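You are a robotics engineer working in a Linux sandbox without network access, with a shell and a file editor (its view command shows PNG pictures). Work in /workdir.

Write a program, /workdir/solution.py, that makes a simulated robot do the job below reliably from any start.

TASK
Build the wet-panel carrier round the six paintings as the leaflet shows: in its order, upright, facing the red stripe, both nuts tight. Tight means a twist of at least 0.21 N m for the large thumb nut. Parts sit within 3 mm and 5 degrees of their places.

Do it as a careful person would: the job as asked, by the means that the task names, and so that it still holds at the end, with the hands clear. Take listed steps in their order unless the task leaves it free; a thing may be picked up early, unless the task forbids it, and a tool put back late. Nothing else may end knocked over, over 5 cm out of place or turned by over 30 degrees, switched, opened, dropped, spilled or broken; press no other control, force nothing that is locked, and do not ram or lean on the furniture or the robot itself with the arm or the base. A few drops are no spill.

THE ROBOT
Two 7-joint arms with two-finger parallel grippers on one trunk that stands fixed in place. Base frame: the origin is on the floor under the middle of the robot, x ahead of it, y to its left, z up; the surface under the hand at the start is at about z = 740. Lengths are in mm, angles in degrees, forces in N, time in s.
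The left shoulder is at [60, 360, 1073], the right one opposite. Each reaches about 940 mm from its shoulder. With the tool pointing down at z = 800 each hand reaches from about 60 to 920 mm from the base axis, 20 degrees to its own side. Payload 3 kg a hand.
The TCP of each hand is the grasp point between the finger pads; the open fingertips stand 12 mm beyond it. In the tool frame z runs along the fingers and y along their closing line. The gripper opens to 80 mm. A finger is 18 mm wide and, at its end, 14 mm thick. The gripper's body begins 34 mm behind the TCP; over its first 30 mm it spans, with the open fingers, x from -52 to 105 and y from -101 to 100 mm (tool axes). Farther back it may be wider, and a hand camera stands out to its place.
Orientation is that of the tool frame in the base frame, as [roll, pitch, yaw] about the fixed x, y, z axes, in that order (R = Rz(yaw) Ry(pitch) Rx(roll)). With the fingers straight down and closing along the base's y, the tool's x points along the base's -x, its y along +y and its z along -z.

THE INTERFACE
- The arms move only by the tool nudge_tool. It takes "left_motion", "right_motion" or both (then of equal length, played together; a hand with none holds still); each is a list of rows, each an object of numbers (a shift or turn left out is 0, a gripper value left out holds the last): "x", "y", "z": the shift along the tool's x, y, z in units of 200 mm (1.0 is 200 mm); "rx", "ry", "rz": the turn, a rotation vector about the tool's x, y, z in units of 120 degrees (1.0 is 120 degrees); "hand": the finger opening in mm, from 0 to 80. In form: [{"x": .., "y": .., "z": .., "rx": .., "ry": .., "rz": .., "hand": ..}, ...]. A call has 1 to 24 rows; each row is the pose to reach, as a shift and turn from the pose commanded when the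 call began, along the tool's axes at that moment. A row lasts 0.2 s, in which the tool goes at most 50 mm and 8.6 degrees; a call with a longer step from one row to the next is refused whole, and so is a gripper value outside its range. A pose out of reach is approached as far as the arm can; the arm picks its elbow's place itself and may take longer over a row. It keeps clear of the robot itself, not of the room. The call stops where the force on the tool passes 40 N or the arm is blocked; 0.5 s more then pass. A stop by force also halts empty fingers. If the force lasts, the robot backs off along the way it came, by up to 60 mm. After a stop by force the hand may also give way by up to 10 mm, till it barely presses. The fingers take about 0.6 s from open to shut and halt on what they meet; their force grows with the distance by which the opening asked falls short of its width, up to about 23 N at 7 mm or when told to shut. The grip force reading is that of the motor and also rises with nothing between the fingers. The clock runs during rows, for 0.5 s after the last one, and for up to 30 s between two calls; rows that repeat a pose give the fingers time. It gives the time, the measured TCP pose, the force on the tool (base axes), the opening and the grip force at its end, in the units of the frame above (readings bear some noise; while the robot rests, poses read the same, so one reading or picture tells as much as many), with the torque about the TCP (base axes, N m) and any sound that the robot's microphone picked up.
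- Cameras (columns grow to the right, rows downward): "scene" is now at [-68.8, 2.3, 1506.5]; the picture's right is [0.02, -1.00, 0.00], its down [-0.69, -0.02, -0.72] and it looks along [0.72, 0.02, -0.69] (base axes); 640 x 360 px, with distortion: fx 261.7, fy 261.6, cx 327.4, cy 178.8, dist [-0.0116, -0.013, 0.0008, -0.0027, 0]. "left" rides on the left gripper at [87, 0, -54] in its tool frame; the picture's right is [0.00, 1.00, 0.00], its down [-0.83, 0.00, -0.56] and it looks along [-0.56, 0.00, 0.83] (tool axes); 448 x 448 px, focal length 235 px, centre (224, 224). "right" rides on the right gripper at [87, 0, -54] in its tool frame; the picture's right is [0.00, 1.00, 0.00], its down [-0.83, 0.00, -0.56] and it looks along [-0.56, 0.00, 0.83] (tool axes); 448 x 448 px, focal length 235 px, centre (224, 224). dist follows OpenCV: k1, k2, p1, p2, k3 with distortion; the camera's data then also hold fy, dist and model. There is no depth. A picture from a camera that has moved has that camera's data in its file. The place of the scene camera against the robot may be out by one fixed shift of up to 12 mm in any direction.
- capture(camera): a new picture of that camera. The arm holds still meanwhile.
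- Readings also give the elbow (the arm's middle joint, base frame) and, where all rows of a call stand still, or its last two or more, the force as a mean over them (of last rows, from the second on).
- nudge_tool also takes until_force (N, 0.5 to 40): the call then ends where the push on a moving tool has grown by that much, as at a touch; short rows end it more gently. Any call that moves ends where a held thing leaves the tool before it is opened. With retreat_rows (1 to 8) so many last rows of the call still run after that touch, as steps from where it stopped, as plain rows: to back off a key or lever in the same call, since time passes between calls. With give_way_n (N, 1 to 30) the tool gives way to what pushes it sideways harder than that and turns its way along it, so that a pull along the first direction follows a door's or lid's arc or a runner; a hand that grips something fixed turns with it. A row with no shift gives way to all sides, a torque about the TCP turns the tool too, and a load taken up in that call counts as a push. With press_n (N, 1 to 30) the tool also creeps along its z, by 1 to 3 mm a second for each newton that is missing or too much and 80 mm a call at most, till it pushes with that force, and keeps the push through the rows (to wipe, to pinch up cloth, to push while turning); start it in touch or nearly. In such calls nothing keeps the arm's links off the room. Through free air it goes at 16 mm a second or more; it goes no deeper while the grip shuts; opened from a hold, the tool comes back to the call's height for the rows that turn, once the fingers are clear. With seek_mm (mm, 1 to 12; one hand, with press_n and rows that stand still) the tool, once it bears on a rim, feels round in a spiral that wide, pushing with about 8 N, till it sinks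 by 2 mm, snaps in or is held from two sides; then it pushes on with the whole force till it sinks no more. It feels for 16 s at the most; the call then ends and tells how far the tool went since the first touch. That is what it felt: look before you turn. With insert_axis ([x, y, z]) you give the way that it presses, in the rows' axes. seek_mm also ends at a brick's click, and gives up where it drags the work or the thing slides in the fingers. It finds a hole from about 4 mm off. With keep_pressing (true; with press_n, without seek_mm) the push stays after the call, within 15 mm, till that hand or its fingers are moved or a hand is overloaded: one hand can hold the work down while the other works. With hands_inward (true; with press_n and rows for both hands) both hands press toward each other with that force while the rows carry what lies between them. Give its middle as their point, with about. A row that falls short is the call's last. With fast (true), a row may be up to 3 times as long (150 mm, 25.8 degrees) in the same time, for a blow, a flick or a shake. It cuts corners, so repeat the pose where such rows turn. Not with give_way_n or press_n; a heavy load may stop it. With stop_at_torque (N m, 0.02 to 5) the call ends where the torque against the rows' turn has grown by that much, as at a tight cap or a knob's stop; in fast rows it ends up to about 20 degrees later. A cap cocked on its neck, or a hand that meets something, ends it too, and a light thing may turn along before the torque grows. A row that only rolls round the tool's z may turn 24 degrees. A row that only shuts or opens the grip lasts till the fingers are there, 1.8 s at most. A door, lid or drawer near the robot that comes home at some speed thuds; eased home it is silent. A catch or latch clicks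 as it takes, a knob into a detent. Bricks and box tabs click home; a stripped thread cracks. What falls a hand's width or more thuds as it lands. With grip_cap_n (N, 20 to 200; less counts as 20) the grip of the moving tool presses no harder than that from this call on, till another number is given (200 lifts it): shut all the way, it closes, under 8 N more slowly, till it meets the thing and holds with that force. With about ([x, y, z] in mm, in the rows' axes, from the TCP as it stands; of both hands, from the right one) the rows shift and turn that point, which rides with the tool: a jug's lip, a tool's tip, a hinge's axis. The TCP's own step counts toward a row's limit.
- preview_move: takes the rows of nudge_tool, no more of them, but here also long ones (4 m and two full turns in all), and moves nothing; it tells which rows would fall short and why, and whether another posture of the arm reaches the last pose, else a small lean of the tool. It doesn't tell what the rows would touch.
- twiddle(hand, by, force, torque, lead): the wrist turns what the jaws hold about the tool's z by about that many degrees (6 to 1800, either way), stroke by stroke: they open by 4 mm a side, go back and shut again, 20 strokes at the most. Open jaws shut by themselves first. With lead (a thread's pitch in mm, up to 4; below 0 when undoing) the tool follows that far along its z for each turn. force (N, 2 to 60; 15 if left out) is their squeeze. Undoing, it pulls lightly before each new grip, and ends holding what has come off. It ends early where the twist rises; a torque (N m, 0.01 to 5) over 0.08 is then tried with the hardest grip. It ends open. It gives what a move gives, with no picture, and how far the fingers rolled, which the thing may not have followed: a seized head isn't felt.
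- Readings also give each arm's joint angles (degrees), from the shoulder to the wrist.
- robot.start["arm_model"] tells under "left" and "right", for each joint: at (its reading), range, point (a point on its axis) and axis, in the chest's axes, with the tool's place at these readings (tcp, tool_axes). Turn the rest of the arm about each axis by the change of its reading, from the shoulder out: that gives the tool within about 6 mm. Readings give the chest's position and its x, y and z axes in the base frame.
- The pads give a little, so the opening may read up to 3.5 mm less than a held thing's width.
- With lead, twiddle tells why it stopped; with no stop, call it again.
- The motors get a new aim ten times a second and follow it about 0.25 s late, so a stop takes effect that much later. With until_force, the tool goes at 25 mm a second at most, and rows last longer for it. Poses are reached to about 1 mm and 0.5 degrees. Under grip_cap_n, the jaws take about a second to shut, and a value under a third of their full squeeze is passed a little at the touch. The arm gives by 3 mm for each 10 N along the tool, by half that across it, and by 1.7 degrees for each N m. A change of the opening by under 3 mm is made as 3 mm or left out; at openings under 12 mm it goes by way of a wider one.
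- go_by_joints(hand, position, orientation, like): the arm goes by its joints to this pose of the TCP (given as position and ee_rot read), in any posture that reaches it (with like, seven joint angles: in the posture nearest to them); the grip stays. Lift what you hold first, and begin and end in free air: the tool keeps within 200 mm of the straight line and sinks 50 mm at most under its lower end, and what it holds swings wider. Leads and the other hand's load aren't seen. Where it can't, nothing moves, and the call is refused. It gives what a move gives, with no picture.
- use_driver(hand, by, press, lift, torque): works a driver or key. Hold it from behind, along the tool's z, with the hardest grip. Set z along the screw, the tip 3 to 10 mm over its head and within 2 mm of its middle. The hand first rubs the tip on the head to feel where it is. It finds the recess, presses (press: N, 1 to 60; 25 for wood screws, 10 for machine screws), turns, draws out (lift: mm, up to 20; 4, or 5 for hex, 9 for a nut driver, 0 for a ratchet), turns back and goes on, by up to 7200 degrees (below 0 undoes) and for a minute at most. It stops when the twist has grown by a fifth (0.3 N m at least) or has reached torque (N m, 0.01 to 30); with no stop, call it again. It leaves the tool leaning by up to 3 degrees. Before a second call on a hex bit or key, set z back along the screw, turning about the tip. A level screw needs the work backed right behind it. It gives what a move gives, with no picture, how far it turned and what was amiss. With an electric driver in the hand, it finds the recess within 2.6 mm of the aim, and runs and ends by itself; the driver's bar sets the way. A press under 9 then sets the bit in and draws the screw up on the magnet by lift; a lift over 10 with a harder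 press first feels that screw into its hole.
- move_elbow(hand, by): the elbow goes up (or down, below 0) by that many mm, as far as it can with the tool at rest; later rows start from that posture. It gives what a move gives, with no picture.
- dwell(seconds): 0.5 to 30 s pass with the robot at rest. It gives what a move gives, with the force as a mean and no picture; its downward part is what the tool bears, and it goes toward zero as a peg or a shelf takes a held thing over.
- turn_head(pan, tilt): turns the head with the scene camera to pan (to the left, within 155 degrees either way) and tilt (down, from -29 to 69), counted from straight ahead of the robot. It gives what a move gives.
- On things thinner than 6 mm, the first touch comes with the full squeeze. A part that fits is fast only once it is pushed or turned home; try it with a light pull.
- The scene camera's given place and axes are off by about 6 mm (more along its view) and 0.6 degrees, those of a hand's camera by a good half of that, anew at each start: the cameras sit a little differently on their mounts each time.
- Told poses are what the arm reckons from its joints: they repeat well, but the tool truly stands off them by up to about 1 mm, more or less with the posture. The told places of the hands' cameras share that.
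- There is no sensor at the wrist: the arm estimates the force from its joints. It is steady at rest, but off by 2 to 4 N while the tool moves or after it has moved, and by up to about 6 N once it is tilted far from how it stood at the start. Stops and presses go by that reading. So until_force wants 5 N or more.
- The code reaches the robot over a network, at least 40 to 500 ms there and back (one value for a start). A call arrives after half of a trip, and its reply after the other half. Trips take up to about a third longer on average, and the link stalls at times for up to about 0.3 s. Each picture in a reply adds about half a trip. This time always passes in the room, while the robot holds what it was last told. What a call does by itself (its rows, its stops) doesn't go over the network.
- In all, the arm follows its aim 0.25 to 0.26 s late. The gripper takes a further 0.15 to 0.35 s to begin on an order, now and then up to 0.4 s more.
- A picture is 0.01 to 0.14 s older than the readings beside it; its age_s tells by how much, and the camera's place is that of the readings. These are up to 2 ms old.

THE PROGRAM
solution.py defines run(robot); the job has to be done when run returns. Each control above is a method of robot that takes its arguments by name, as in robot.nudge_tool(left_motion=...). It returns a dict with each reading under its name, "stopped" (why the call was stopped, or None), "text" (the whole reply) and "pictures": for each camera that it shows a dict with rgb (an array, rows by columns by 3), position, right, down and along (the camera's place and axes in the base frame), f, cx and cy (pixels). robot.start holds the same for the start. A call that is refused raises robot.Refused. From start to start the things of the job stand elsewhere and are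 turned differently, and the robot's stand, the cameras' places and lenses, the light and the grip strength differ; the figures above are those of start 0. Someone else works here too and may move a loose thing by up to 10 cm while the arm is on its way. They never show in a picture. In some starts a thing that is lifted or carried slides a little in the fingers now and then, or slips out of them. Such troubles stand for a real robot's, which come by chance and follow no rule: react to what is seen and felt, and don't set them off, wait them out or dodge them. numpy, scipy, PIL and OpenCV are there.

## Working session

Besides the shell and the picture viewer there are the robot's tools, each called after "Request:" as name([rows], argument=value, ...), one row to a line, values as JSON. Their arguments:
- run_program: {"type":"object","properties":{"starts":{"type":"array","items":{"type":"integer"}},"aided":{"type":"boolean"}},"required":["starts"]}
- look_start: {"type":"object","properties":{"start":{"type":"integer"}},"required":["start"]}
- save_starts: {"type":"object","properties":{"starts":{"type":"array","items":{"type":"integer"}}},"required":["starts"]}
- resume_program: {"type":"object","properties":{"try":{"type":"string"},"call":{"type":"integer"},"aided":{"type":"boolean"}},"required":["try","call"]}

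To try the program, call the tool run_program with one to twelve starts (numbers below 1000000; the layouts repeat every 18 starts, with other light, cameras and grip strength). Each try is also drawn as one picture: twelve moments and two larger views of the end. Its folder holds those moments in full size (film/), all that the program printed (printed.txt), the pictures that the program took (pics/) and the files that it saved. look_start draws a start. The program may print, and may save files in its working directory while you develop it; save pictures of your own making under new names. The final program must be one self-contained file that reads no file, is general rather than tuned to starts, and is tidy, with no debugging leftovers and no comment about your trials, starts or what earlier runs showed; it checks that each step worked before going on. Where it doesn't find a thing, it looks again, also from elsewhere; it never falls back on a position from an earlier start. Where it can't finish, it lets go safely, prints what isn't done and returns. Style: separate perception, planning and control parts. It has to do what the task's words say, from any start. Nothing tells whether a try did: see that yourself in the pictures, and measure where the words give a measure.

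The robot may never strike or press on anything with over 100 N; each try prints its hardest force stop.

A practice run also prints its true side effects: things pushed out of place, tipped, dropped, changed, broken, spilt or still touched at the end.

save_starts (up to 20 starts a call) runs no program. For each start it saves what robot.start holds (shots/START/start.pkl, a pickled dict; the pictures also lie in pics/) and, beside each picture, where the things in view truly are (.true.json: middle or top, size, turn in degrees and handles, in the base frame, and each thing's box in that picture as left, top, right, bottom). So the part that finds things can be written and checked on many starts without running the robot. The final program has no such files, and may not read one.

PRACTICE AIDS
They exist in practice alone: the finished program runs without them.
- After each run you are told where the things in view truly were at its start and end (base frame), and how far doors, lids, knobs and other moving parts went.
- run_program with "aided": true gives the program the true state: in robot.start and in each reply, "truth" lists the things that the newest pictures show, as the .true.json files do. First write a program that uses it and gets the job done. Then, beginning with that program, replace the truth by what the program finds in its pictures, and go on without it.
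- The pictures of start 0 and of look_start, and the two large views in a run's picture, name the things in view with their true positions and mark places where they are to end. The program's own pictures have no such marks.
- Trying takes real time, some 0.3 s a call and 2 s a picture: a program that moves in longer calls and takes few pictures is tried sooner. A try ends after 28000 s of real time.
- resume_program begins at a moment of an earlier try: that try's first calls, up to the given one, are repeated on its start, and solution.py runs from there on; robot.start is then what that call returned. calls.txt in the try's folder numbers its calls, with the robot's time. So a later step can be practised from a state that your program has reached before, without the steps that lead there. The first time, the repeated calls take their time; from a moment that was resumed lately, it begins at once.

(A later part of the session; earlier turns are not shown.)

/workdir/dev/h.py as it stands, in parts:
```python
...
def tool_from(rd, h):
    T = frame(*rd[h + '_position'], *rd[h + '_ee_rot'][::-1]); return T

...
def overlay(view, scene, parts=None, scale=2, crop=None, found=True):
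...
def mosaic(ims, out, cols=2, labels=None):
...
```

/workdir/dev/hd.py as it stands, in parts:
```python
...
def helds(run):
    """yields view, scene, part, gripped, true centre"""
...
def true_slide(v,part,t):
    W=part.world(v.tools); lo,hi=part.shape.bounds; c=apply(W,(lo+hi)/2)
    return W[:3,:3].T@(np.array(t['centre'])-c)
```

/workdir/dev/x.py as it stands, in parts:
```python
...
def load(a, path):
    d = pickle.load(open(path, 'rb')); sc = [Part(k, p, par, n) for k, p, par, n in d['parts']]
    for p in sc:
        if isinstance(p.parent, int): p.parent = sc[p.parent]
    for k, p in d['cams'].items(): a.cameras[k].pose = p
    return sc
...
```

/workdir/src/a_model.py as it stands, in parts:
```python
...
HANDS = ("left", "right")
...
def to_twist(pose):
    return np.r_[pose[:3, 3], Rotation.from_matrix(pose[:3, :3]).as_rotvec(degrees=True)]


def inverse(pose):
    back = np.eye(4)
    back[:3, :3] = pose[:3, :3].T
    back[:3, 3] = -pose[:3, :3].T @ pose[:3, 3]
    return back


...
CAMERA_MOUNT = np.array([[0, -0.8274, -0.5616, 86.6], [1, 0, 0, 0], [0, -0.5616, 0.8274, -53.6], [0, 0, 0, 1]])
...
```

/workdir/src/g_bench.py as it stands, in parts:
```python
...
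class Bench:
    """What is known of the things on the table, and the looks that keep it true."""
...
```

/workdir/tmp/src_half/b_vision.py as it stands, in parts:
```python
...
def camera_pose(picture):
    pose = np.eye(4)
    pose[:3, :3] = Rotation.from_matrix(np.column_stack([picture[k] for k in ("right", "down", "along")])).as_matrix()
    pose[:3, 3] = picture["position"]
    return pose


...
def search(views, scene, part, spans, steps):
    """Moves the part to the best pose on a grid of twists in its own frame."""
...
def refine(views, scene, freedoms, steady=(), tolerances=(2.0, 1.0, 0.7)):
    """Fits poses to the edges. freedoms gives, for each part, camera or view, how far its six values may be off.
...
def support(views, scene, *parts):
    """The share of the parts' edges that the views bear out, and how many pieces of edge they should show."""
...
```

```bash
cd /workdir; cat dev/h.py; cat src/b_vision.py
```

```text
"""offline helpers"""
import pickle, glob, os, sys
import numpy as np
_src = ''.join(open(f).read() for f in sorted(glob.glob('/workdir/src/[a-z]_*.py')))
def note(*a): pass
exec(compile(_src, 'all', 'exec'), globals())
from PIL import Image, ImageDraw
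np.set_printoptions(precision=2, suppress=True, linewidth=200)

def tool_from(rd, h):
    T = frame(*rd[h + '_position'], *rd[h + '_ee_rot'][::-1]); return T

def load_shots(run, cams=None):
    cams = cams or {n: Camera(n) for n in ('left', 'right', 'scene')}
    S = pickle.load(open(f'{run}/shots.pkl', 'rb')); V = []
    for tag, cam, rep in S:
        rd = rep.get('readings')
        tools = {h: tool_from(rd, h) if rd else frame(0, 0, 3000) for h in HANDS}
        gaps = {h: rd[h + '_finger_gap'] if rd else 80 for h in HANDS}
        v = View(cams[cam], rep['pictures'][cam], tools, gaps); v.tag = tag; v.truth = rep.get('truth'); V.append(v)
    return V, cams

def scene_from_truth(T):
    kinds = {'carrier floor': 'floor', 'grooved end wall': 'wall', 'plywood guard': 'guard', 'landscape painting': 'painting', 'clamping bar': 'bar', 'carrying handle': 'handle', 'large thumb nut': 'nut'}
    out = []; seen = set()
    for t in T:
        key = (t['name'], tuple(t['centre']))
        if t['name'] not in kinds or key in seen: continue
        seen.add(key); k = kinds[t['name']]
        z = t['foot_top_z'][0] + (TENON if k == 'wall' else 0)
        p = Part(k, frame(t['centre'][0], t['centre'][1], z, t['yaw'])); out.append(p)
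        if k == 'wall': out.append(Part('stand', frame(t['centre'][0], t['centre'][1], TABLE, t['yaw'])))
        if k == 'guard': out.append(Part('rack', p.pose @ frame(0, -SLOT_Y[0], -SLOT_FLOOR)))
    return out

def overlay(view, scene, parts=None, scale=2, crop=None, found=True):
    im = np.clip(view.rgb, 0, 255).astype(np.uint8).copy()
    edge = cv2.Canny((view.free * 255).astype(np.uint8), 50, 100) > 0
    im[edge] = (255, 0, 255)
    im = cv2.resize(im, None, fx=scale, fy=scale, interpolation=cv2.INTER_CUBIC)
    parts = scene if parts is None else parts
    if parts:
        e = Edges(view, parts, scene, 3)
        if len(e.pixel):
            f, s = e.nearest(np.zeros(len(e.pixel)), 1.0)
            for p, n, ff, ss, w in zip(e.pixel, e.normal, f, s, e.weight):
                t = np.array([n[1], -n[0]]) * 2.0
                ok = ss > 0.4 and abs(ff) < 0.9
                col = (0, 255, 0) if ok else (255, 0, 0) if ss > 0.4 else (0, 0, 255)
                if w <= 0.151: col = (0, 255, 255)
                a, b = ((p - t + .5) * scale - .5) * 16, ((p + t + .5) * scale - .5) * 16
                cv2.line(im, tuple(a.astype(int).tolist()), tuple(b.astype(int).tolist()), col, 1, cv2.LINE_AA, 4)
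    if view.camera.name != 'scene': im = im[::-1, ::-1]
    if crop: im = im[crop[1] * scale:crop[3] * scale, crop[0] * scale:crop[2] * scale]
    return np.ascontiguousarray(im)

def mosaic(ims, out, cols=2, labels=None):
    h = max(i.shape[0] for i in ims); w = max(i.shape[1] for i in ims)
    M = np.zeros((h * ((len(ims) + cols - 1) // cols), w * cols, 3), np.uint8)
    for j, i in enumerate(ims):
        i = np.ascontiguousarray(i)
        if labels: cv2.putText(i, str(labels[j]), (4, 14), cv2.FONT_HERSHEY_SIMPLEX, 0.5, (255, 255, 0), 1, cv2.LINE_AA)
        M[h * (j // cols):h * (j // cols) + i.shape[0], w * (j % cols):w * (j % cols) + i.shape[1]] = i
    Image.fromarray(M).save(out)

def desc(T):
    e = Rotation.from_matrix(T[:3, :3]).as_euler('xyz', degrees=True)
    return '(%.1f %.1f %.1f | yaw %.2f p %.2f r %.2f)' % (*T[:3, 3], e[2], e[1], e[0])

def edge_report(views, scene, part, select, axis, tol=2.5, label=''):
    """least-squares offset (mm) along a local axis of the pieces chosen by select(local points, normals)"""
    A = []; B = []
    for v in views:
        e = Edges(v, [part], scene, 8)
        if not len(e.pixel): continue
        f, s = e.nearest(np.zeros(len(e.pixel)), tol)
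        J = e.jacobian(e.misfit()[1], part)[:, :3]
        ax = axis(e.local) if callable(axis) else np.array(axis, float)
        j = (J * ax).sum(1)
        m = select(e.local) & (s > 0.5) & (e.weight > 0.16) & (abs(j) > 0.5 * np.linalg.norm(J, axis=1))
        A += list(j[m]); B += list(f[m])
    A = np.array(A); B = np.array(B)
    if len(A): print('%-22s n=%3d median %.2f  iqr %.2f' % (label, len(A), np.median(B / A), np.subtract(*np.percentile(B / A, [75, 25]))))
    else: print(label, 'none')

def truth_scene(start):
    from truth import things
    return scene_from_truth(things(start % 18))

def load_state(path, cams):
    d = pickle.load(open(path, 'rb')); sc = [Part(k, p, par, n) for k, p, par, n in d['parts']]
    for p in sc:
        if isinstance(p.parent, int): p.parent = sc[p.parent]
    for k, p in d['cams'].items(): cams[k].pose = p
    return sc

def plan_view(scene, extra=(), k=0.33, title=''):
    """top view; x up, y left"""
    im = np.full((int(800 * k), int(1400 * k), 3), 255, np.uint8)
    px = lambda P: np.c_[(740 - P[:, 1]) * k, (1080 - P[:, 0]) * k]
    col = dict(floor=(200, 120, 0), wall=(150, 80, 0), guard=(200, 160, 60), painting=(0, 0, 255), bar=(0, 160, 0), handle=(0, 0, 0), nut=(255, 0, 0), stand=(160, 160, 160), rack=(160, 160, 160), leaflet=(200, 0, 200))
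    def draw(pose, boxes, c):
        for b in boxes: cv2.polylines(im, [cv2.convexHull((px(apply(pose, box_corners(b))) * 8).astype(np.int32))], True, c, 1, cv2.LINE_AA, 3)
    for h in HANDS: cv2.circle(im, tuple(px(shoulder(h)[None])[0].astype(int).tolist()), int(800 * k), (200, 220, 255), 1)
    for p in scene:
        draw(p.world(), p.shape.hull, col[p.kind])
        if p.kind == 'floor': draw(p.world(), [np.array([(-60, -80, 0), (60, -76, 1.)])], (255, 0, 0))
    for pose, boxes, c in extra: draw(pose, boxes, c)
    cv2.putText(im, title, (4, 14), cv2.FONT_HERSHEY_SIMPLEX, 0.45, (0, 0, 0), 1, cv2.LINE_AA)
    im[-1] = im[:, -1] = 128
    return im

def survey_run(i): return f'/workdir/runs/{33 if i < 9 else 34:03d}_start{i}'

def calibrated(i):
    V,cams=load_shots(survey_run(i))
    for n,p in pickle.load(open(f'/workdir/tmp/cal{i}.pkl','rb')).items(): cams[n].pose=p
    return V,cams,truth_scene(i)

def scene(i):
    """true layout with parents and names"""
    sc=truth_scene(i)
    for p,n in zip([p for p in sc if p.kind=='painting'],('purple','blue','green','yellow','orange','red')): p.name=n+' painting'
    for p in sc:
        for kinds,base in ((('wall',),'stand'),(('guard','painting'),'rack')):
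            if p.kind in kinds: p.attach(min([b for b in sc if b.kind==base],key=lambda b:np.linalg.norm(b.pose[:3,3]-p.pose[:3,3])))
    sc.append(Part('leaflet',frame(990,117,TABLE,-86) if i==11 else pickle.load(open(f'/workdir/tmp/leaf{i}.pkl','rb'))))
    return sc

def _attach(self, parent, tools=None):
    pose = self.world(tools); self.parent, self.pose = parent, np.eye(4); self.pose = inverse(self.world(tools)) @ pose
Part.attach = _attach


# =====================================================================================
# Perception: fitting poses to edges
# =====================================================================================

class Camera(Posed):
    """What has been learnt about how a camera sits on its mount, as a pose in its told frame."""

    def __init__(self, name):
        self.name, self.pose = name, np.eye(4)


class View(Posed):
    """One picture, with the state of both hands at its time."""

    def __init__(self, camera, picture, tools, gaps):
        self.camera, self.tools, self.gaps = camera, dict(tools), dict(gaps)
        self.focal = np.array([picture["f"], picture.get("fy", picture["f"])], float)
        self.centre = np.array([picture["cx"], picture["cy"]], float) - 0.5
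        rgb = np.asarray(picture["rgb"])
        if "dist" in picture:
            matrix = np.array([[self.focal[0], 0, self.centre[0]], [0, self.focal[1], self.centre[1]], [0, 0, 1]])
            rgb = cv2.undistort(rgb, matrix, np.asarray(picture["dist"], float))
        self.rgb = rgb.astype(np.float32)
        self.size = np.array(rgb.shape[1::-1])
        self.told = camera_pose(picture)
        self.pose = np.eye(4)
        self.free = np.ones(rgb.shape[:2], bool)
        if camera.name in HANDS:
            self.tools[camera.name] = self.told @ inverse(CAMERA_MOUNT)
            self._mask_fingers()

    @property
    def eye(self):
        """The camera's pose: as told, with the mount's correction and this picture's own."""
        return self.told @ self.camera.pose @ self.pose

    def project(self, points, eye=None):
        local = apply(inverse(self.eye if eye is None else eye), points)
        depth = np.maximum(local[..., 2], 1.0)
        return local[..., :2] / depth[..., None] * self.focal + self.centre, depth

    def shows(self, pixels, margin=3):
        inside = ((pixels >= margin) & (pixels < self.size - 1 - margin)).all(-1)
        index = np.where(inside[..., None], np.round(pixels), 0).astype(int)
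        return inside & self.free[index[..., 1], index[..., 0]]

    def sample(self, pixels, image=None):
        flat = np.asarray(pixels, np.float32).reshape(len(pixels), -1, 2)
        values = cv2.remap(self.rgb if image is None else image, flat[..., 0], flat[..., 1], cv2.INTER_LINEAR,
                           borderMode=cv2.BORDER_REPLICATE)
        return values.reshape(pixels.shape[:-1] + values.shape[2:])

    def _mask_fingers(self):
        mask = np.zeros(self.free.shape, np.uint8)
        for box in finger_boxes(self.gaps[self.camera.name]):
            pixels, _ = self.project(box_corners(box), CAMERA_MOUNT @ self.camera.pose)
            cv2.fillConvexPoly(mask, cv2.convexHull(np.round(pixels).astype(np.int32)), 1)
        mask[-40:] = 1
        self.free = cv2.dilate(mask, np.ones((7, 7), np.uint8)) == 0


def camera_pose(picture):
    pose = np.eye(4)
    pose[:3, :3] = Rotation.from_matrix(np.column_stack([picture[k] for k in ("right", "down", "along")])).as_matrix()
    pose[:3, 3] = picture["position"]
    return pose


def box_corners(box):
    return np.array(list(itertools.product(*box.T)))


def hidden(points, view, parts):
    """Which of the points lie behind a part or behind the other hand."""
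    solids = [(part.world(view.tools), part.shape.boxes) for part in parts]
    solids += [(view.tools[hand], np.concatenate([finger_boxes(view.gaps[hand]), PALM_BOXES]))
               for hand in HANDS if hand != view.camera.name]
    blocked = np.zeros(len(points), bool)
    for pose, boxes in solids:
        back = inverse(pose)
        start = apply(back, points)
        ray = apply(back, view.eye[:3, 3]) - start
        ray[np.abs(ray) < 1e-6] = 1e-6
        hull = np.array([[boxes[:, 0].min(0), boxes[:, 1].max(0)]])
        near = np.flatnonzero(crosses(start, ray, hull) & ~blocked)
        blocked[near] = crosses(start[near], ray[near], boxes + [[0.15], [-0.15]])
    return blocked


def crosses(start, ray, boxes):
    ends = (boxes[None] - start[:, None, None]) / ray[:, None, None]
    enter, leave = ends.min(2).max(2), ends.max(2).min(2)
    return ((enter < leave) & (leave > 0) & (enter < 1)).any(1)


class Edges:
    """The pieces of edge that a view should show, and the contrast found across each of them."""

    STEP = 0.5

    def __init__(self, view, parts, scene, reach):
        self.view, self.parts = view, parts
        eye = view.eye[:3, 3]
        columns = []
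        for index, part in enumerate(parts):
            pose, pieces = part.world(view.tools), part.shape.pieces
            middle, along = apply(pose, pieces[:, :3]), pieces[:, 3:6] @ pose[:3, :3].T
            middle += pieces[:, 10:] * unit(np.cross(along, eye - middle) + 1e-9)
            columns.append(np.c_[middle, along * pieces[:, 6:7], pieces[:, 7:10] @ pose[:3, :3].T,
                                 apply(inverse(pose), middle), np.full(len(pieces), index)])
        table = np.vstack(columns)
        pixel, depth = view.project(table[:, :3])
        span = view.project(table[:, :3] + table[:, 3:6] / 2)[0] - view.project(table[:, :3] - table[:, 3:6] / 2)[0]
        length = np.linalg.norm(span, axis=1)
        keep = np.flatnonzero((depth > 25) & (length > 1.5) & view.shows(pixel - span * 0.4) & view.shows(pixel + span * 0.4))
        for shift in (-0.3, 0.3):
            keep = keep[~hidden(table[keep, :3] + shift * table[keep, 3:6], view, scene)]
        table, self.pixel, span, length = table[keep], pixel[keep], span[keep], length[keep]
        self.local, self.owner = table[:, 9:12], table[:, 12].astype(int)
        self.normal = span[:, ::-1] * [1, -1] / length[:, None]
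        self.offsets = np.arange(-reach, reach + 0.1, self.STEP)
        self.weight = np.minimum(length / 8, 1.0)
        self.contrast = np.zeros((len(keep), len(self.offsets)))
        if len(keep):
            self.weight *= np.where(self._crowded(), 0.15, 1.0)
            darker = ((view.project(table[:, :3] + table[:, 6:9])[0] - self.pixel) * self.normal).sum(1)
            self.contrast = self._contrast(span, np.sign(np.round(darker, 2)))

    def _crowded(self):
        """Pieces that run so close beside another that the two blur into one."""
        first, second = cKDTree(self.pixel).query_pairs(9.0, output_type="ndarray").T
        across = np.abs(((self.pixel[first] - self.pixel[second]) * self.normal[first]).sum(1))
        close = (np.abs((self.normal[first] * self.normal[second]).sum(1)) > 0.95) & (across < 2.6) & (across > 0.15)
        crowded = np.zeros(len(self.pixel), bool)
        crowded[first[close]] = crowded[second[close]] = True
        return crowded

    def _contrast(self, span, darker):
        offsets = np.arange(self.offsets[0] - 2.5, self.offsets[-1] + 2.6, self.STEP)
        grid = (self.pixel[:, None, None] + offsets[None, :, None, None] * self.normal[:, None, None]
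                + np.linspace(-0.38, 0.38, 7)[None, None, :, None] * span[:, None, None])
        profile = self.view.sample(grid).mean(2)
        slope = gaussian_filter1d(profile, 0.6 / self.STEP, axis=1, order=1)[:, 5:-5] / self.STEP
        light, warm, green = np.moveaxis(slope @ OPPONENT, -1, 0)
        contrast = np.sqrt(light ** 2 + warm ** 2 + green ** 2)
        contrast *= np.where(light * darker[:, None] > 0, 0.2, 1.0)
        return contrast * np.sqrt(150 / (profile.mean((1, 2))[:, None] + 25))

    def misfit(self):
        """Where the pieces are now expected, as offsets from where they were looked for, and in the room."""
        points = np.zeros_like(self.local)
        for index, part in enumerate(self.parts):
            mine = self.owner == index
            points[mine] = apply(part.world(self.view.tools), self.local[mine])
        return ((self.view.project(points)[0] - self.pixel) * self.normal).sum(1), points

    def jacobian(self, points, item):
        """Change of those offsets with a twist of a part, a camera's mount or a view."""
        view, eye = self.view, self.view.eye
        local = apply(inverse(eye), points)
        scaled = self.normal * view.focal / local[:, 2:]
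        gradient = np.c_[scaled, -(scaled * local[:, :2]).sum(1) / local[:, 2]] @ eye[:3, :3].T
        if isinstance(item, Part):
            pose = view.tools[item.parent] @ pads(item.pose) if item.held else item.world(view.tools)
            gradient *= np.array([part.rides_on(item) for part in self.parts])[self.owner][:, None]
        else:
            pose = eye
            gradient *= -float(item is view or item is view.camera)
        return np.c_[gradient @ pose[:3, :3], np.radians(np.cross(points - pose[:3, 3], gradient)) @ pose[:3, :3]]

    def nearest(self, expected, tolerance):
        """Offset and sureness of the edge in the picture that best answers each piece."""
        contrast = self.contrast
        peak = (contrast[:, 1:-1] >= contrast[:, :-2]) & (contrast[:, 1:-1] > contrast[:, 2:])
        closeness = np.exp(-0.5 * ((self.offsets[1:-1] - expected[:, None]) / tolerance) ** 2)
        best = np.argmax(peak * np.sqrt(contrast[:, 1:-1]) * sureness(contrast[:, 1:-1]) * closeness, axis=1) + 1
        rows = np.arange(len(best))
        before, at, after = (contrast[rows, best + k] for k in (-1, 0, 1))
        fine = np.clip(0.5 * (after - before) / np.maximum(2 * at - before - after, 1e-6), -0.5, 0.5)
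        return self.offsets[best] + fine * self.STEP, sureness(at) * peak[rows, best - 1]


OPPONENT = np.array([[0.33, 0.8, 0.6], [0.34, 0.0, -1.2], [0.33, -0.8, 0.6]], np.float32)


def sureness(contrast):
    return contrast ** 2 / (contrast ** 2 + 25.0)


def moving_parts(scene, items):
    return [part for part in scene if any(part.rides_on(item) for item in items)]


def search(views, scene, part, spans, steps):
    """Moves the part to the best pose on a grid of twists in its own frame."""
    axes = [np.arange(-round(span / step), round(span / step) + 1) * step if span else [0.0]
            for span, step in zip(spans, steps)]
    twists = np.array(list(itertools.product(*axes)), np.float32)
    total = np.zeros(len(twists))
    for view in views:
        probe = Edges(view, moving_parts(scene, [part]), scene, 1)
        if not len(probe.pixel):
            continue
        rates = np.abs(probe.jacobian(probe.misfit()[1], part))
        edges = Edges(view, probe.parts, scene, int(np.clip(np.percentile(rates @ spans, 90) + 2, 4, 45)))
        rates = edges.jacobian(edges.misfit()[1], part).astype(np.float32) / edges.STEP
        blur = max(np.median(np.abs(rates) @ (np.array(steps) * (np.array(spans) > 0))) * 0.25, 0.7)
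        answer = gaussian_filter1d(sureness(edges.contrast / 1.5), blur, axis=1)
        answer = (answer - answer.mean(1, keepdims=True)) * edges.weight[:, None]
        answer[:, [0, -1]] = 0
        last = answer.shape[1] - 1
        for piece, rate in zip(answer, rates):
            total += piece[np.clip(twists @ rate + (last / 2 + 0.5), 0, last).astype(int)]
    part.shift(twists[np.argmax(total - 1e-6 * np.abs(twists).sum(1))].astype(float))


def refine(views, scene, freedoms, steady=(), tolerances=(2.0, 1.0, 0.7)):
    """Fits poses to the edges. freedoms gives, for each part, camera or view, how far its six values may be off.

    Parts in steady are taken as known and help to place the cameras.
    Returns the standard error left in each of those values.
    """
    items = list(freedoms)
    parts = moving_parts(scene, [item for item in items if isinstance(item, Part)] + list(steady))
    starts = [item.pose for item in items]
    spread = np.concatenate([freedoms[item] for item in items]).astype(float)
    loose = spread > 0
    prior = 1 / spread[loose] ** 2
    for tolerance in tolerances:
        all_edges = [Edges(view, parts, scene, int(2.5 * tolerance + 2)) for view in views]
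        for _ in range(3):
            matrix = np.diag(prior)
            vector = -prior * np.concatenate([item.shift_since(start) for start, item in zip(starts, items)])[loose]
            for edges in all_edges:
                if not len(edges.pixel):
                    continue
                expected, points = edges.misfit()
                found, sure = edges.nearest(expected, tolerance * 1.5)
                error = found - expected
                weight = edges.weight * sure / (1 + (error / (0.7 * tolerance)) ** 2) ** 2 / 0.5 ** 2
                rates = np.hstack([edges.jacobian(points, item) for item in items])[:, loose]
                matrix += rates.T @ (rates * weight[:, None])
                vector += rates.T @ (weight * error)
            step = np.zeros(len(spread))
            step[loose] = np.linalg.solve(matrix, vector)
            for item, twist in zip(items, step.reshape(-1, 6)):
                item.shift(twist)
    errors = np.zeros(len(spread))
    errors[loose] = np.sqrt(np.diag(np.linalg.inv(matrix)))
    return dict(zip(items, errors.reshape(-1, 6)))


def support(views, scene, *parts):
    """The share of the parts' edges that the views bear out, and how many pieces of edge they should show."""
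    agreed = expected = 0.0
    for view in views:
        edges = Edges(view, parts, scene, 3)
        if len(edges.pixel):
            found, sure = edges.nearest(np.zeros(len(edges.pixel)), 1.0)
            agreed += (edges.weight * np.minimum(1.4 * sure, 1) * np.exp(-0.5 * (found / 0.8) ** 2)).sum()
            expected += edges.weight.sum()
    return agreed / max(expected, 1.0), expected


def evidence(views, scene, *parts):
    """How many more of the parts' pieces of edge the views bear out than belie."""
    share, amount = support(views, scene, *parts)
    return (2 * share - 1) * amount


def search_along(views, scene, part):
    """Fits a long part that may also have been moved along its length."""
    start, answers = part.pose, []
    for shift in range(-108, 109, 12):
        part.pose = start @ frame(x=shift)
        search(views, scene, part, (7, 5, 0, 0, 0, 3), (0.7, 1, 1, 1, 1, 0.6))
        refine(views, scene, {part: (2, 2, 0, 0, 0, 2)}, tolerances=(1.5, 1.0))
        answers.append((evidence(views, scene, part) - 4 * (shift != 0), part.pose))
    part.pose = max(answers, key=lambda answer: answer[0])[1]
```

```bash
cd /workdir; grep -n "choice bar" -A30 runs/056_start158/log.txt | head -40 | cut -c1-220; grep -ln helds dev/*.py
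```

```text
604:N == choice bar right 0.4 (0, 0) call 490
605-=== dump c490 at call 490
606-  #491 go_by l 0 {'like': array([-44., -32.,   0., 146.,   0.,  66., -44.])} [329.8, 620.4, 1100.3] [-179.9, 0.1, -179.9] F [1.1, -0.8, -0.2] M [0.09, 0.09, 0.22] gap 12.2 q [-42 -32  -2 146  -1  66 -43] t 699.1 
607-  #492 nudge l 1  [330.2, 620.2, 1100.4] [-179.9, 0.0, -179.9] F [1.0, -0.7, -0.1] M [0.08, 0.08, 0.22] gap 12.2 q [-42 -32  -2 146  -1  67 -43] t 699.8 
608-  #493 go_by r 0 {'like': array([ 49.,  15.,   0., 120.,   0.,  45., -34.])} [438.7, 77.3, 933.9] [180.0, 0.0, -96.5] F [-0.6, 0.2, 1.9] M [-0.03, -0.26, -0.13] gap 12.2 q [ 47  15   2 120  -1  44 -34] t 703.2 
609-  #494 nudge r 3  [439.2, 77.8, 813.8] [179.9, -0.1, -96.5] F [-1.4, -0.3, 1.1] M [0.03, -0.44, 0.03] gap 70.1 q [ 47  29   2 120  -2  31 -33] t 704.4 
610-  #496 capture right shot 84
611-N sight bar base [-0.5  0.4 -0.1] own  [ 0.91 58.24] T d[1.1 0.8 0. ] yaw -0.3 tilt 0
612-  #497 nudge r 9 {'until_force': 14.0} [438.5, 77.0, 779.0] [179.9, 0.0, -96.5] F [-0.9, 1.2, 0.9] M [-0.18, -0.41, 0.14] gap 70.1 q [ 47  34   2 120  -2  27 -33] t 708.6 
613-  #498 nudge r 7 {'until_force': 9.0} [438.4, 77.4, 753.5] [179.9, -0.1, -96.5] F [-1.6, -1.4, 0.7] M [-0.05, -0.58, 0.06] gap 70.1 q [ 47  37   2 118  -3  25 -32] t 710.5 
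614-  #499 nudge r 1  [438.3, 77.4, 753.6] [179.9, -0.1, -96.5] F [-1.8, -1.3, 0.6] M [0.02, -0.6, 0.05] gap 47.4 q [ 47  37   2 118  -3  25 -32] t 712.2 
615-  #501 capture right shot 85
616-N along bar 0.6
617-  #502 nudge r 4 {'until_force': 14.0} [438.2, 76.7, 765.7] [179.9, -0.1, -96.5] F [-1.3, -1.6, -1.3] M [-0.08, -0.2, -0.06] gap 47.4 q [ 47  35   2 119  -3  26 -32] t 715.3 
618-  #504 capture right shot 86
619-N held bar k 10 [0.54 0.8 ] [ 2.6 -2.9 -0.1] T d[ 0.9  2.1 -3. ] yaw -0.3 tilt 0
620-  #505 nudge r 5  [438.1, 76.9, 965.6] [179.9, -0.2, -96.6] F [-0.6, -0.8, -0.8] M [-0.02, -0.18, 0.13] gap 47.4 q [ 46  12   3 119  -1  49 -34] t 718.5 
621-  #506 go_by r 0 {'like': array([33., 32.,  0., 89.,  0., 59., 17.])} [640.9, 23.0, 965.7] [-179.9, 0.1, -163.6] F [-0.6, 0.6, -0.1] M [-0.34, -0.32, 0.04] gap 47.4 q [34 32  0 89  0 59 17] t 720.5 
622-  #507 nudge r 1  [640.8, 23.1, 927.3] [-180.0, 0.1, -163.6] F [-2.1, -0.7, 0.9] M [-0.06, -0.24, -0.06] gap 47.4 q [33 34  0 91  0 55 17] t 721.3 
623-  #509 capture right shot 87
624-N held bar k 8 [0.66 0.73] [ 0.9 -3.5 -0. ] T d[ 3.4  0.1 -3.6] yaw -0.2 tilt 0
625-N over bar [-0.4  0.1 -0.8 -0.1  0.8  0.2] 0.86 base [-0.1 -0.1 -0. ] T d[ 3.4  0.4 -4. ] yaw -0.2 tilt 0
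626-  #510 nudge r 5  [628.4, 65.4, 907.2] [-179.9, 0.0, -163.6] F [-0.4, 0.2, -0.2] M [-0.03, -0.26, 0.14] gap 47.4 q [36 38  1 87 -1 55 21] t 724.6 
627-  #512 capture right shot 88
628-N hold bar k 0 [0.87 0.87] [-0.5 -0.5  0.9] T d[ 2.7  0.9 -3.9] yaw -0.2 tilt 0
629-N over bar [-0.5  0.1 -1.   0.   0.8  0.2] 0.81 base [-0.1 -0.6 -0.1] T d[ 2.7  1.1 -4.4] yaw -0.2 tilt 0
630-  #513 nudge r 1  [628.3, 65.3, 905.4] [-180.0, 0.0, -163.6] F [-3.0, -1.8, 5.8] M [-0.1, 0.04, 0.32] gap 47.4 q [36 39  1 87 -1 54 21] t 727.0 
631-  #514 nudge r 1  [628.6, 64.9, 905.5] [-180.0, 0.0, -163.6] F [-3.1, -0.2, 2.1] M [0.02, -0.14, 0.24] gap 47.4 q [36 39  1 87 -1 54 21] t 727.8 
632-  #515 nudge r 1  [628.7, 65.0, 905.5] [-179.9, 0.0, -163.6] F [-6.4, -2.8, 5.2] M [0.14, -0.58, 0.21] gap 47.4 q [36 39  1 87 -1 54 21] t 728.6 
633-  #516 nudge r 1  [628.8, 65.1, 905.6] [-179.9, 0.0, -163.6] F [-7.9, -3.0, 4.0] M [0.09, -0.41, 0.25] gap 47.4 q [36 39  1 87 -1 55 21] t 729.4 
634-  #517 nudge r 1  [629.2, 65.2, 905.7] [-180.0, 0.0, -163.5] F [-8.3, -1.7, 5.5] M [0.11, -0.53, 0.2] gap 47.4 q [36 39  1 87 -1 55 21] t 730.2 
--
783:N == choice bar right 0.4 (0, 0) call 651
784-=== dump c651 at call 651
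785-  #652 go_by r 0 {'like': array([ 49.,  15.,   0., 120.,   0.,  45., -34.])} [438.4, 79.1, 933.9] [-179.8, -0.1, -97.0] F [-0.7, 0.7, 0.8] M [-0.27, -0.35, 0.17] gap 79.4 q [ 47  15   2 120  -1  45 -33] t 889.8 
786-  #653 nudge r 3  [437.7, 79.4, 813.9] [-179.8, -0.1, -97.0] F [-1.0, -0.7, 0.8] M [0.06, -0.32, -0.05] gap 69.4 q [ 47  29   2 120  -3  30 -32] t 891.7 
787-  #655 capture right shot 116
788-N sight bar base [-0.5  0.4 -0.1] own  [ 0.89 58.19] T d[0.3 0.2 0. ] yaw -0.1 tilt 0
789-  #656 nudge r 9 {'until_force': 14.0} [437.1, 78.9, 779.0] [-179.8, -0.1, -97.0] F [-1.0, -0.2, 1.1] M [-0.01, -0.34, 0.2] gap 69.4 q [ 48  34   1 120  -2  27 -32] t 896.1 
790-  #657 nudge r 7 {'until_force': 9.0} [437.3, 78.9, 753.5] [-179.8, -0.1, -97.0] F [-1.0, -0.6, 1.8] M [-0.01, -0.23, 0.12] gap 69.4 q [ 48  37   1 118  -2  24 -32] t 898.1 
dev/hd.py
dev/t40.py
dev/t41.py
dev/t42.py
dev/t43.py
dev/t44.py
dev/t45.py
dev/t63.py
dev/y.py
```

```bash
cd /workdir/dev; cat hd.py; cat t63.py; sed -n 1,200p ../src/a_model.py | grep -n -A22 -E "def bar|\"bar\"" | head -70
```

```text
from h import *
def helds(run):
    """yields view, scene, part, gripped, true centre"""
    V,cams=load_shots(run); H=pickle.load(open(run+'/helds.pkl','rb'))
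    for i,k,g,parts,cp in H:
        sc=[Part(kk,p,par,n) for kk,p,par,n in parts]
        for p in sc:
            if isinstance(p.parent,int): p.parent=sc[p.parent]
        part=[p for p in sc if p.held][0]; v=V[i]
        for n,p in cp.items(): cams[n].pose=p
        part.pose=g
        W=part.world(v.tools); lo,hi=part.shape.bounds; c=apply(W,(lo+hi)/2)
        C=[t for t in v.truth if k in t['name']]
        t=min(C,key=lambda t:np.linalg.norm(np.array(t['centre'])-c)) if C else None
        yield v,sc,part,g,t
def true_slide(v,part,t):
    W=part.world(v.tools); lo,hi=part.shape.bounds; c=apply(W,(lo+hi)/2)
    return W[:3,:3].T@(np.array(t['centre'])-c)
from hd import *
class A: pass
for run in sys.argv[1:]:
    run='/workdir/runs/'+run; out=[]
    for v,sc,part,g,t in helds(run):
        if part.kind not in LONG or t is None: continue
        a=A(); a.picture=lambda h:v; a.tools=v.tools; b=Bench(a); b.parts=sc
        try: b.fit_held(part.parent,part,g)
        except Trouble: out.append('T'); continue
        refine([v],sc,{part:Bench.HELD[part.kind]})
        d=true_slide(v,part,t); e=tilt_of(part.world(v.tools))-t['tilt']
        s=support([v],sc,part)[0]
        if np.abs(d).max()>2.5 or abs(e)>2.5 or t['tilt']>3: out.append('%s@%s %s tilt %.0f err %.0f s%.2f'%(part.kind,v.tag,np.round(d),t['tilt'],e,s))
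        else: out.append('.')
    print(os.path.basename(run),' '.join(out),flush=True)
```

```bash
cd /workdir/dev; cat > t90.py <<'E'
from hd import *
run='/workdir/runs/056_start158'; ims=[]; labs=[]
for v,sc,part,g,t in helds(run):
    if part.kind=='bar' and v.tag in ('504','509'):
        if v.tag=='504': g0=g
        print(v.tag,to_twist(v.camera.pose))
        part.pose=g0; d=true_slide(v,part,t); print(d, support([v],sc,part)); ims.append(overlay(v,sc,[part],crop=(60,0,388,448))); labs.append('gripped')
        search([v],sc,part,(9,0,9,0,12,0),(1.5,1,1.5,1,.8,1)); refine([v],sc,{part:Bench.HELD['bar']},tolerances=(2.5,1.5,1.)); print(true_slide(v,part,t), support([v],sc,part)); 
        ims.append(overlay(v,sc,[part],crop=(60,0,388,448))); labs.append('fit')
        if v.tag=='504': ims.append(overlay(v,sc,[],crop=(60,0,388,448))); labs.append('raw')
mosaic(ims[:3],'../tmp/m1.png',3,labs)
E
python t90.py; grep -n -i "bar" ../src/a_model.py
```

```text
504 [  1.46   0.68 -13.27  -0.09  -0.15  -0.03]
[-2.34 -0.47  4.04] (np.float64(0.12146006019920041), np.float64(48.1114892142447))
[ 0.53 -0.64  0.82] (np.float64(0.7980516435176495), np.float64(48.12338826511525))
509 [  1.46   0.68 -13.27  -0.09  -0.15  -0.03]
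[-2.16 -0.14  3.76] (np.float64(0.06280406665815406), np.float64(48.11148921424464))
[ 0.77 -0.41  0.2 ] (np.float64(0.8438646020903399), np.float64(38.77048208707054))
93:    known, and a radius if it is the axis of a round bar, of which the outline shows.
137:    def round_bar(self, start, end, radius):
163:BAR_HEIGHT, BAR_PAD, PLATE_HEIGHT, HANDLE_HEIGHT, NUT_HEIGHT = 12.0, 4.0, 5.0, 55.0, 14.0
165:BAR_SEAT, HANDLE_SEAT, NUT_SEAT, THREAD_START = 119.0, 131.0, 136.0, 143.0
175:        shape.round_bar((side * ROD_X, 0, FLOOR_TOP), (side * ROD_X, 0, ROD_TOP - 2), 3.0)
201:def bar_shape():
202:    shape = Shape().block(-116, 116, -24, 24, BAR_PAD, BAR_HEIGHT).solid((-60, -18, 0), (60, 18, BAR_PAD))
204:        shape.circle(side * ROD_X, 0, BAR_HEIGHT, 3.8, 8)
212:    shape.round_bar((-34, 0, axis), (34, 0, axis), GRIP_RADIUS).solid((-50, -4.9, axis - 4.9), (50, 4.9, axis + 4.9))
225:    return shape.round_bar((0, 0, 5), (0, 0, NUT_HEIGHT - 1), 14.0).within(((-14, -14, 0), (14, 14, NUT_HEIGHT)))
240:PANELS, LONG = ("guard", "painting"), ("bar", "handle")
247:    "bar": bar_shape(),
```

View /workdir/tmp/m1.png

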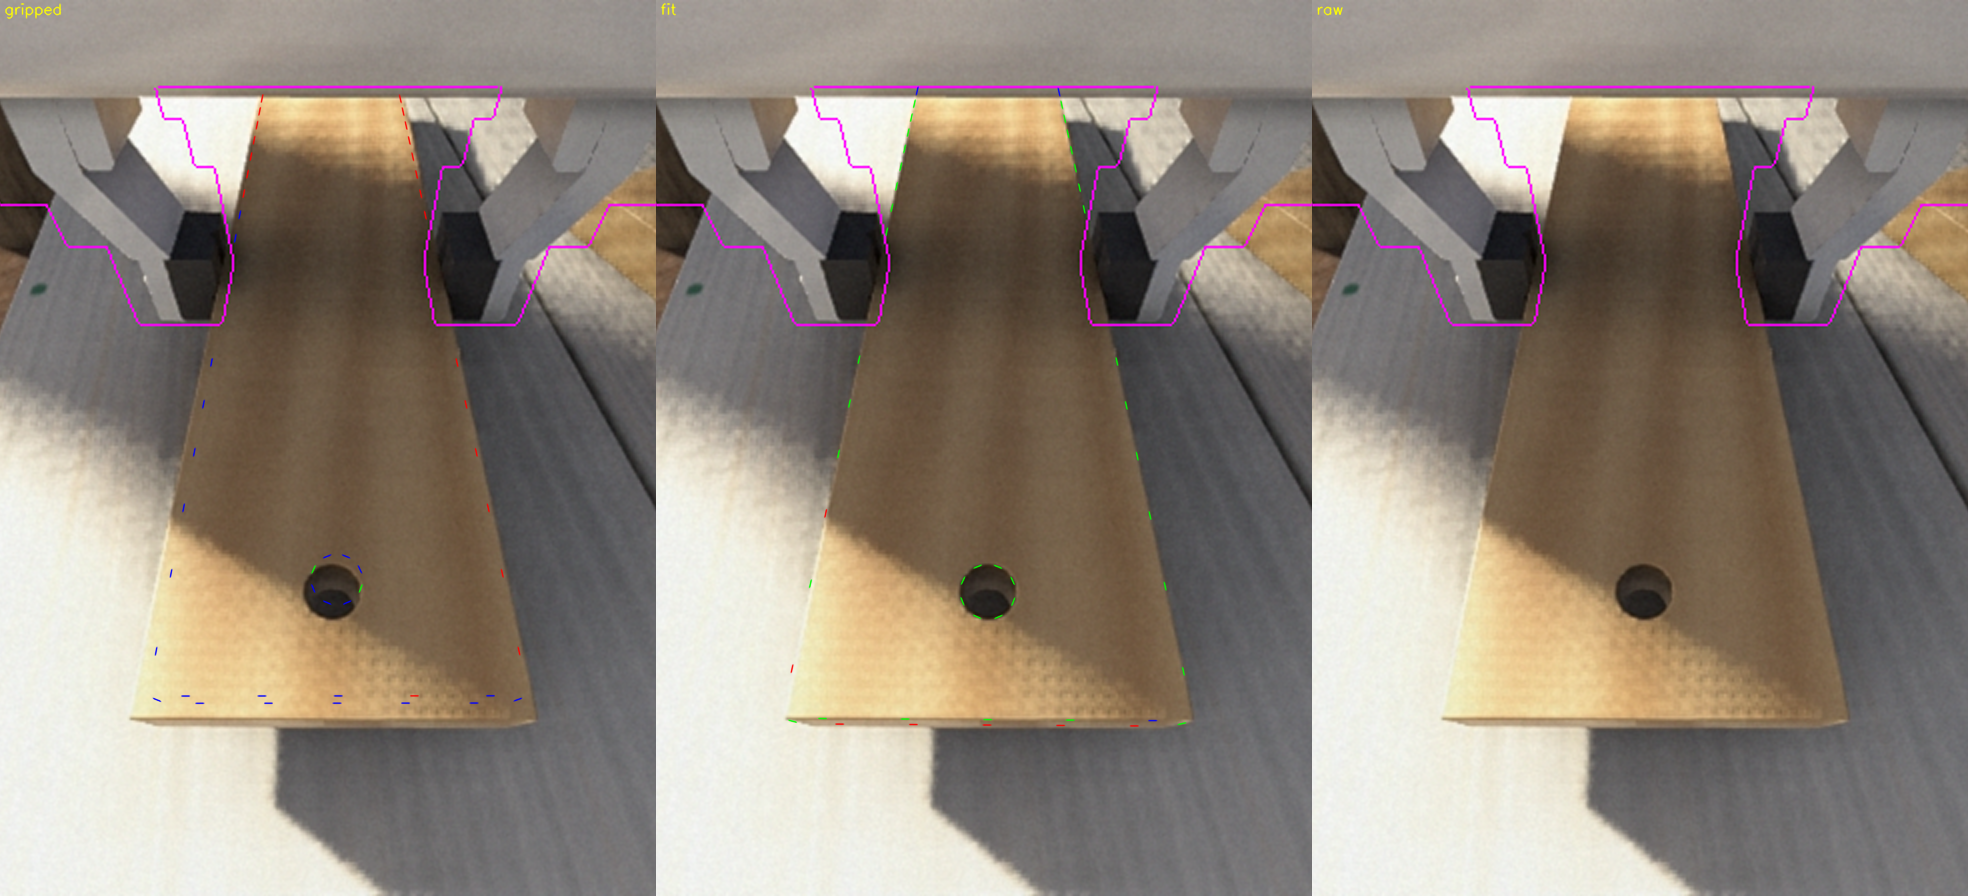

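```bash
cd /workdir/dev; grep -n "CAMERA_MOUNT" ../src/*.py; cat > t91.py <<'E'
from h import *
for run in sorted(glob.glob('/workdir/runs/05[456]_start*')):
    S=pickle.load(open(run+'/shots.pkl','rb')); out=[]
    for h in HANDS:
        T=[to_twist(inverse(CAMERA_MOUNT)@inverse(tool_from(r['readings'],h))@camera_pose(r['pictures'][h])) for _,c,r in S if c==h]
        f=[r['pictures'][h]['f'] for _,c,r in S if c==h][0]
        out.append('%s sd %.2f f %.0f'%(np.round(np.median(T,0),2), np.std(T,0).max(),f))
    c=sorted(glob.glob(run+'/c[0-9]*.pkl'))[-1]; cams=pickle.load(open(c,'rb'))['cams']
    print(run[-12:],*out,*[np.round(to_twist(cams[h])[:3],1) for h in HANDS])
E
python t91.py
```

```text
../src/a_model.py:258:CAMERA_MOUNT = np.array([[0, -0.8274, -0.5616, 86.6], [1, 0, 0, 0], [0, -0.5616, 0.8274, -53.6], [0, 0, 0, 1]])
../src/b_vision.py:31:            self.tools[camera.name] = self.told @ inverse(CAMERA_MOUNT)
../src/b_vision.py:58:            pixels, _ = self.project(box_corners(box), CAMERA_MOUNT @ self.camera.pose)
../src/d_geometry.py:235:    eye = pose @ CAMERA_MOUNT
../src/h_job.py:401:        near = np.sign(apply(inverse(panel.pose), CAMERA_MOUNT[:3, 3])[0])
054_start138 [ 0.07  0.37 -0.7  -0.05  0.02 -0.05] sd 0.23 f 235 [ 0.01  0.1  -0.03 -0.05  0.03 -0.04] sd 0.39 f 235 [-1.3  1.5 -3.1] [-0.8  3.1 -0.7]
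054_start139 [-0.04  0.26 -0.51 -0.07 -0.02  0.01] sd 0.24 f 235 [ 0.08 -0.17 -0.18 -0.04 -0.05 -0.01] sd 0.29 f 235 [-1.8 -2.  -1.8] [ 1.1  1.3 -4.3]
054_start140 [-0.06  0.37 -0.7  -0.04 -0.03  0.04] sd 0.28 f 235 [-0.35 -0.1  -0.19 -0.02 -0.03  0.04] sd 0.31 f 235 [-2.7  1.6  0.6] [ 1.6 -1.7 -1.5]
054_start141 [ 0.02  0.22 -0.42 -0.06 -0.04  0.1 ] sd 0.18 f 235 [ 0.17 -0.11 -0.06 -0.08 -0.02  0.09] sd 0.31 f 235 [1.2 2.1 0.4] [-0.1  4.1  2.2]
054_start142 [ 0.12  0.36 -0.71 -0.07 -0.05 -0.07] sd 0.25 f 235 [-0.1   0.26  0.05  0.03  0.07  0.  ] sd 0.37 f 235 [1.5 1.3 8.1] [ 4.6 -1.5  2.3]
054_start143 [-0.05  0.39 -0.65 -0.04  0.    0.04] sd 0.27 f 235 [ 0.02 -0.25 -0.23 -0.08 -0.01  0.03] sd 0.41 f 235 [ 0.4 -0.5  0.1] [ 3.6  0.  -0.6]
054_start144 [ 0.06  0.36 -0.6   0.02  0.04 -0.05] sd 0.21 f 235 [-0.04  0.13 -0.   -0.04  0.02 -0.04] sd 0.37 f 235 [ 1.2 -0.8  1.2] [ 0.5 -3.2 -3.8]
054_start145 [-0.08  0.23 -0.42  0.04  0.04 -0.01] sd 0.21 f 235 [ 0.19 -0.03 -0.1  -0.13  0.03 -0.02] sd 0.34 f 235 [ 3.1 -0.8  0.5] [ 2.6  0.  -3.1]
054_start146 [ 0.03  0.32 -0.76 -0.05 -0.01  0.04] sd 0.24 f 235 [ 0.12  0.32  0.09 -0.03 -0.02  0.04] sd 0.35 f 235 [ 2.5  0.5 -6.7] [-2.2 -2.1 -0.6]
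054_start147 [-0.09  0.43 -0.55 -0.05  0.01  0.06] sd 0.29 f 235 [-0.39  0.1  -0.1  -0.07  0.02  0.05] sd 0.35 f 235 [ 1.1 -1.5 -3.3] [ 4.  -0.5 -2.9]
054_start148 [ 0.04  0.28 -0.6  -0.07 -0.11  0.04] sd 0.22 f 235 [-0.04 -0.05 -0.01 -0.06 -0.03  0.09] sd 0.36 f 235 [-0.9 -2.9 -2.3] [-1.6  1.1  6.2]
054_start149 [-0.1   0.32 -0.54 -0.1   0.    0.04] sd 0.20 f 235 [-0.21  0.19 -0.1  -0.09 -0.05  0.02] sd 0.34 f 235 [ 1.5  0.5 -0.4] [ 2.9 -1.  -7.5]
055_start150 [ 0.    0.31 -0.59 -0.04  0.02  0.03] sd 0.31 f 235 [-0.07 -0.1  -0.12 -0.07 -0.    0.04] sd 0.40 f 235 [-2.  -1.3  1.1] [-0.5  1.5 -4.4]
055_start151 [-0.05  0.37 -0.61 -0.11  0.03  0.01] sd 0.29 f 235 [-0.2   0.   -0.07 -0.09 -0.04 -0.02] sd 0.39 f 235 [-1.8  2.2  6. ] [-2.2  2.1  6.3]
055_start152 [-0.05  0.2  -0.61 -0.01 -0.03  0.03] sd 0.20 f 235 [ 0.   -0.07 -0.13 -0.05 -0.02  0.04] sd 0.32 f 235 [ 2.4 -3.8 -0.6] [-1.8  0.3 -6.8]
055_start153 [ 0.13  0.15 -0.6   0.    0.03  0.01] sd 0.18 f 235 [-0.02 -0.03 -0.07 -0.03  0.01 -0.  ] sd 0.35 f 235 [ 2.5  3.1 -5.7] [ 2.4 -1.4  2.2]
055_start154 [ 0.06  0.16 -0.63 -0.03  0.03 -0.01] sd 0.24 f 235 [ 0.15 -0.17 -0.18 -0.02  0.04 -0.02] sd 0.39 f 235 [ 0.2 -2.2 -3.7] [-0.1 -1.2 -1.8]
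055_start155 [-0.05  0.12 -0.54 -0.09  0.04  0.03] sd 0.23 f 235 [-0.11 -0.01 -0.13 -0.06  0.01  0.02] sd 0.31 f 235 [4.4 2.4 2.3] [-3.1  2.5  5.3]
056_start156 [ 0.02  0.33 -0.56 -0.05  0.03 -0.04] sd 0.23 f 235 [ 0.06 -0.14 -0.17 -0.04  0.04 -0.04] sd 0.35 f 235 [-3.   1.9  0.5] [ 1.8  2.2 -1.5]
056_start157 [ 0.09  0.34 -0.68 -0.05  0.01  0.  ] sd 0.26 f 235 [ 0.28 -0.08 -0.12 -0.06  0.01  0.  ] sd 0.44 f 235 [ 3.8 -1.   0.9] [-1.1  1.4 -2.3]
056_start158 [-0.09  0.39 -0.63 -0.05 -0.03  0.03] sd 0.28 f 235 [-0.29 -0.15  4.53 -0.03 -0.01  0.04] sd 0.32 f 235 [-0.8 -0.3  1.1] [  1.5   0.7 -13.3]
056_start159 [-0.04  0.34 -0.79 -0.07 -0.    0.07] sd 0.28 f 235 [-0.13 -0.04 -0.22 -0.04 -0.    0.07] sd 0.43 f 235 [ 3.1 -2.  -6.1] [-0.   1.3  4.2]
056_start160 [ 0.06  0.4  -0.67 -0.03 -0.    0.05] sd 0.30 f 235 [-0.01  0.27  0.05 -0.05 -0.    0.06] sd 0.41 f 235 [ 1.7  1.  -2.1] [-2.9 -4.8  1.3]
056_start161 [ 0.02  0.41 -0.61 -0.03  0.02 -0.07] sd 0.25 f 235 [ 0.1  -0.16 -0.1  -0.05  0.03 -0.07] sd 0.40 f 235 [-0.5 -1.  -0.1] [ 4.5 -0.6 -8.2]
056_start162 [ 0.01  0.33 -0.68 -0.06  0.    0.  ] sd 0.28 f 235 [ 0.1   0.26  0.04 -0.05 -0.01  0.  ] sd 0.37 f 235 [ 2.4 -1.3  5.6] [ 1.9 -2.6 -0.6]
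056_start163 [-0.03  0.29 -0.48 -0.03  0.01 -0.01] sd 0.24 f 235 [-0.05  0.2  -0.02 -0.01  0.01 -0.02] sd 0.35 f 235 [ 1.  -0.3 -4. ] [-2.2  0.8 -4.6]
```

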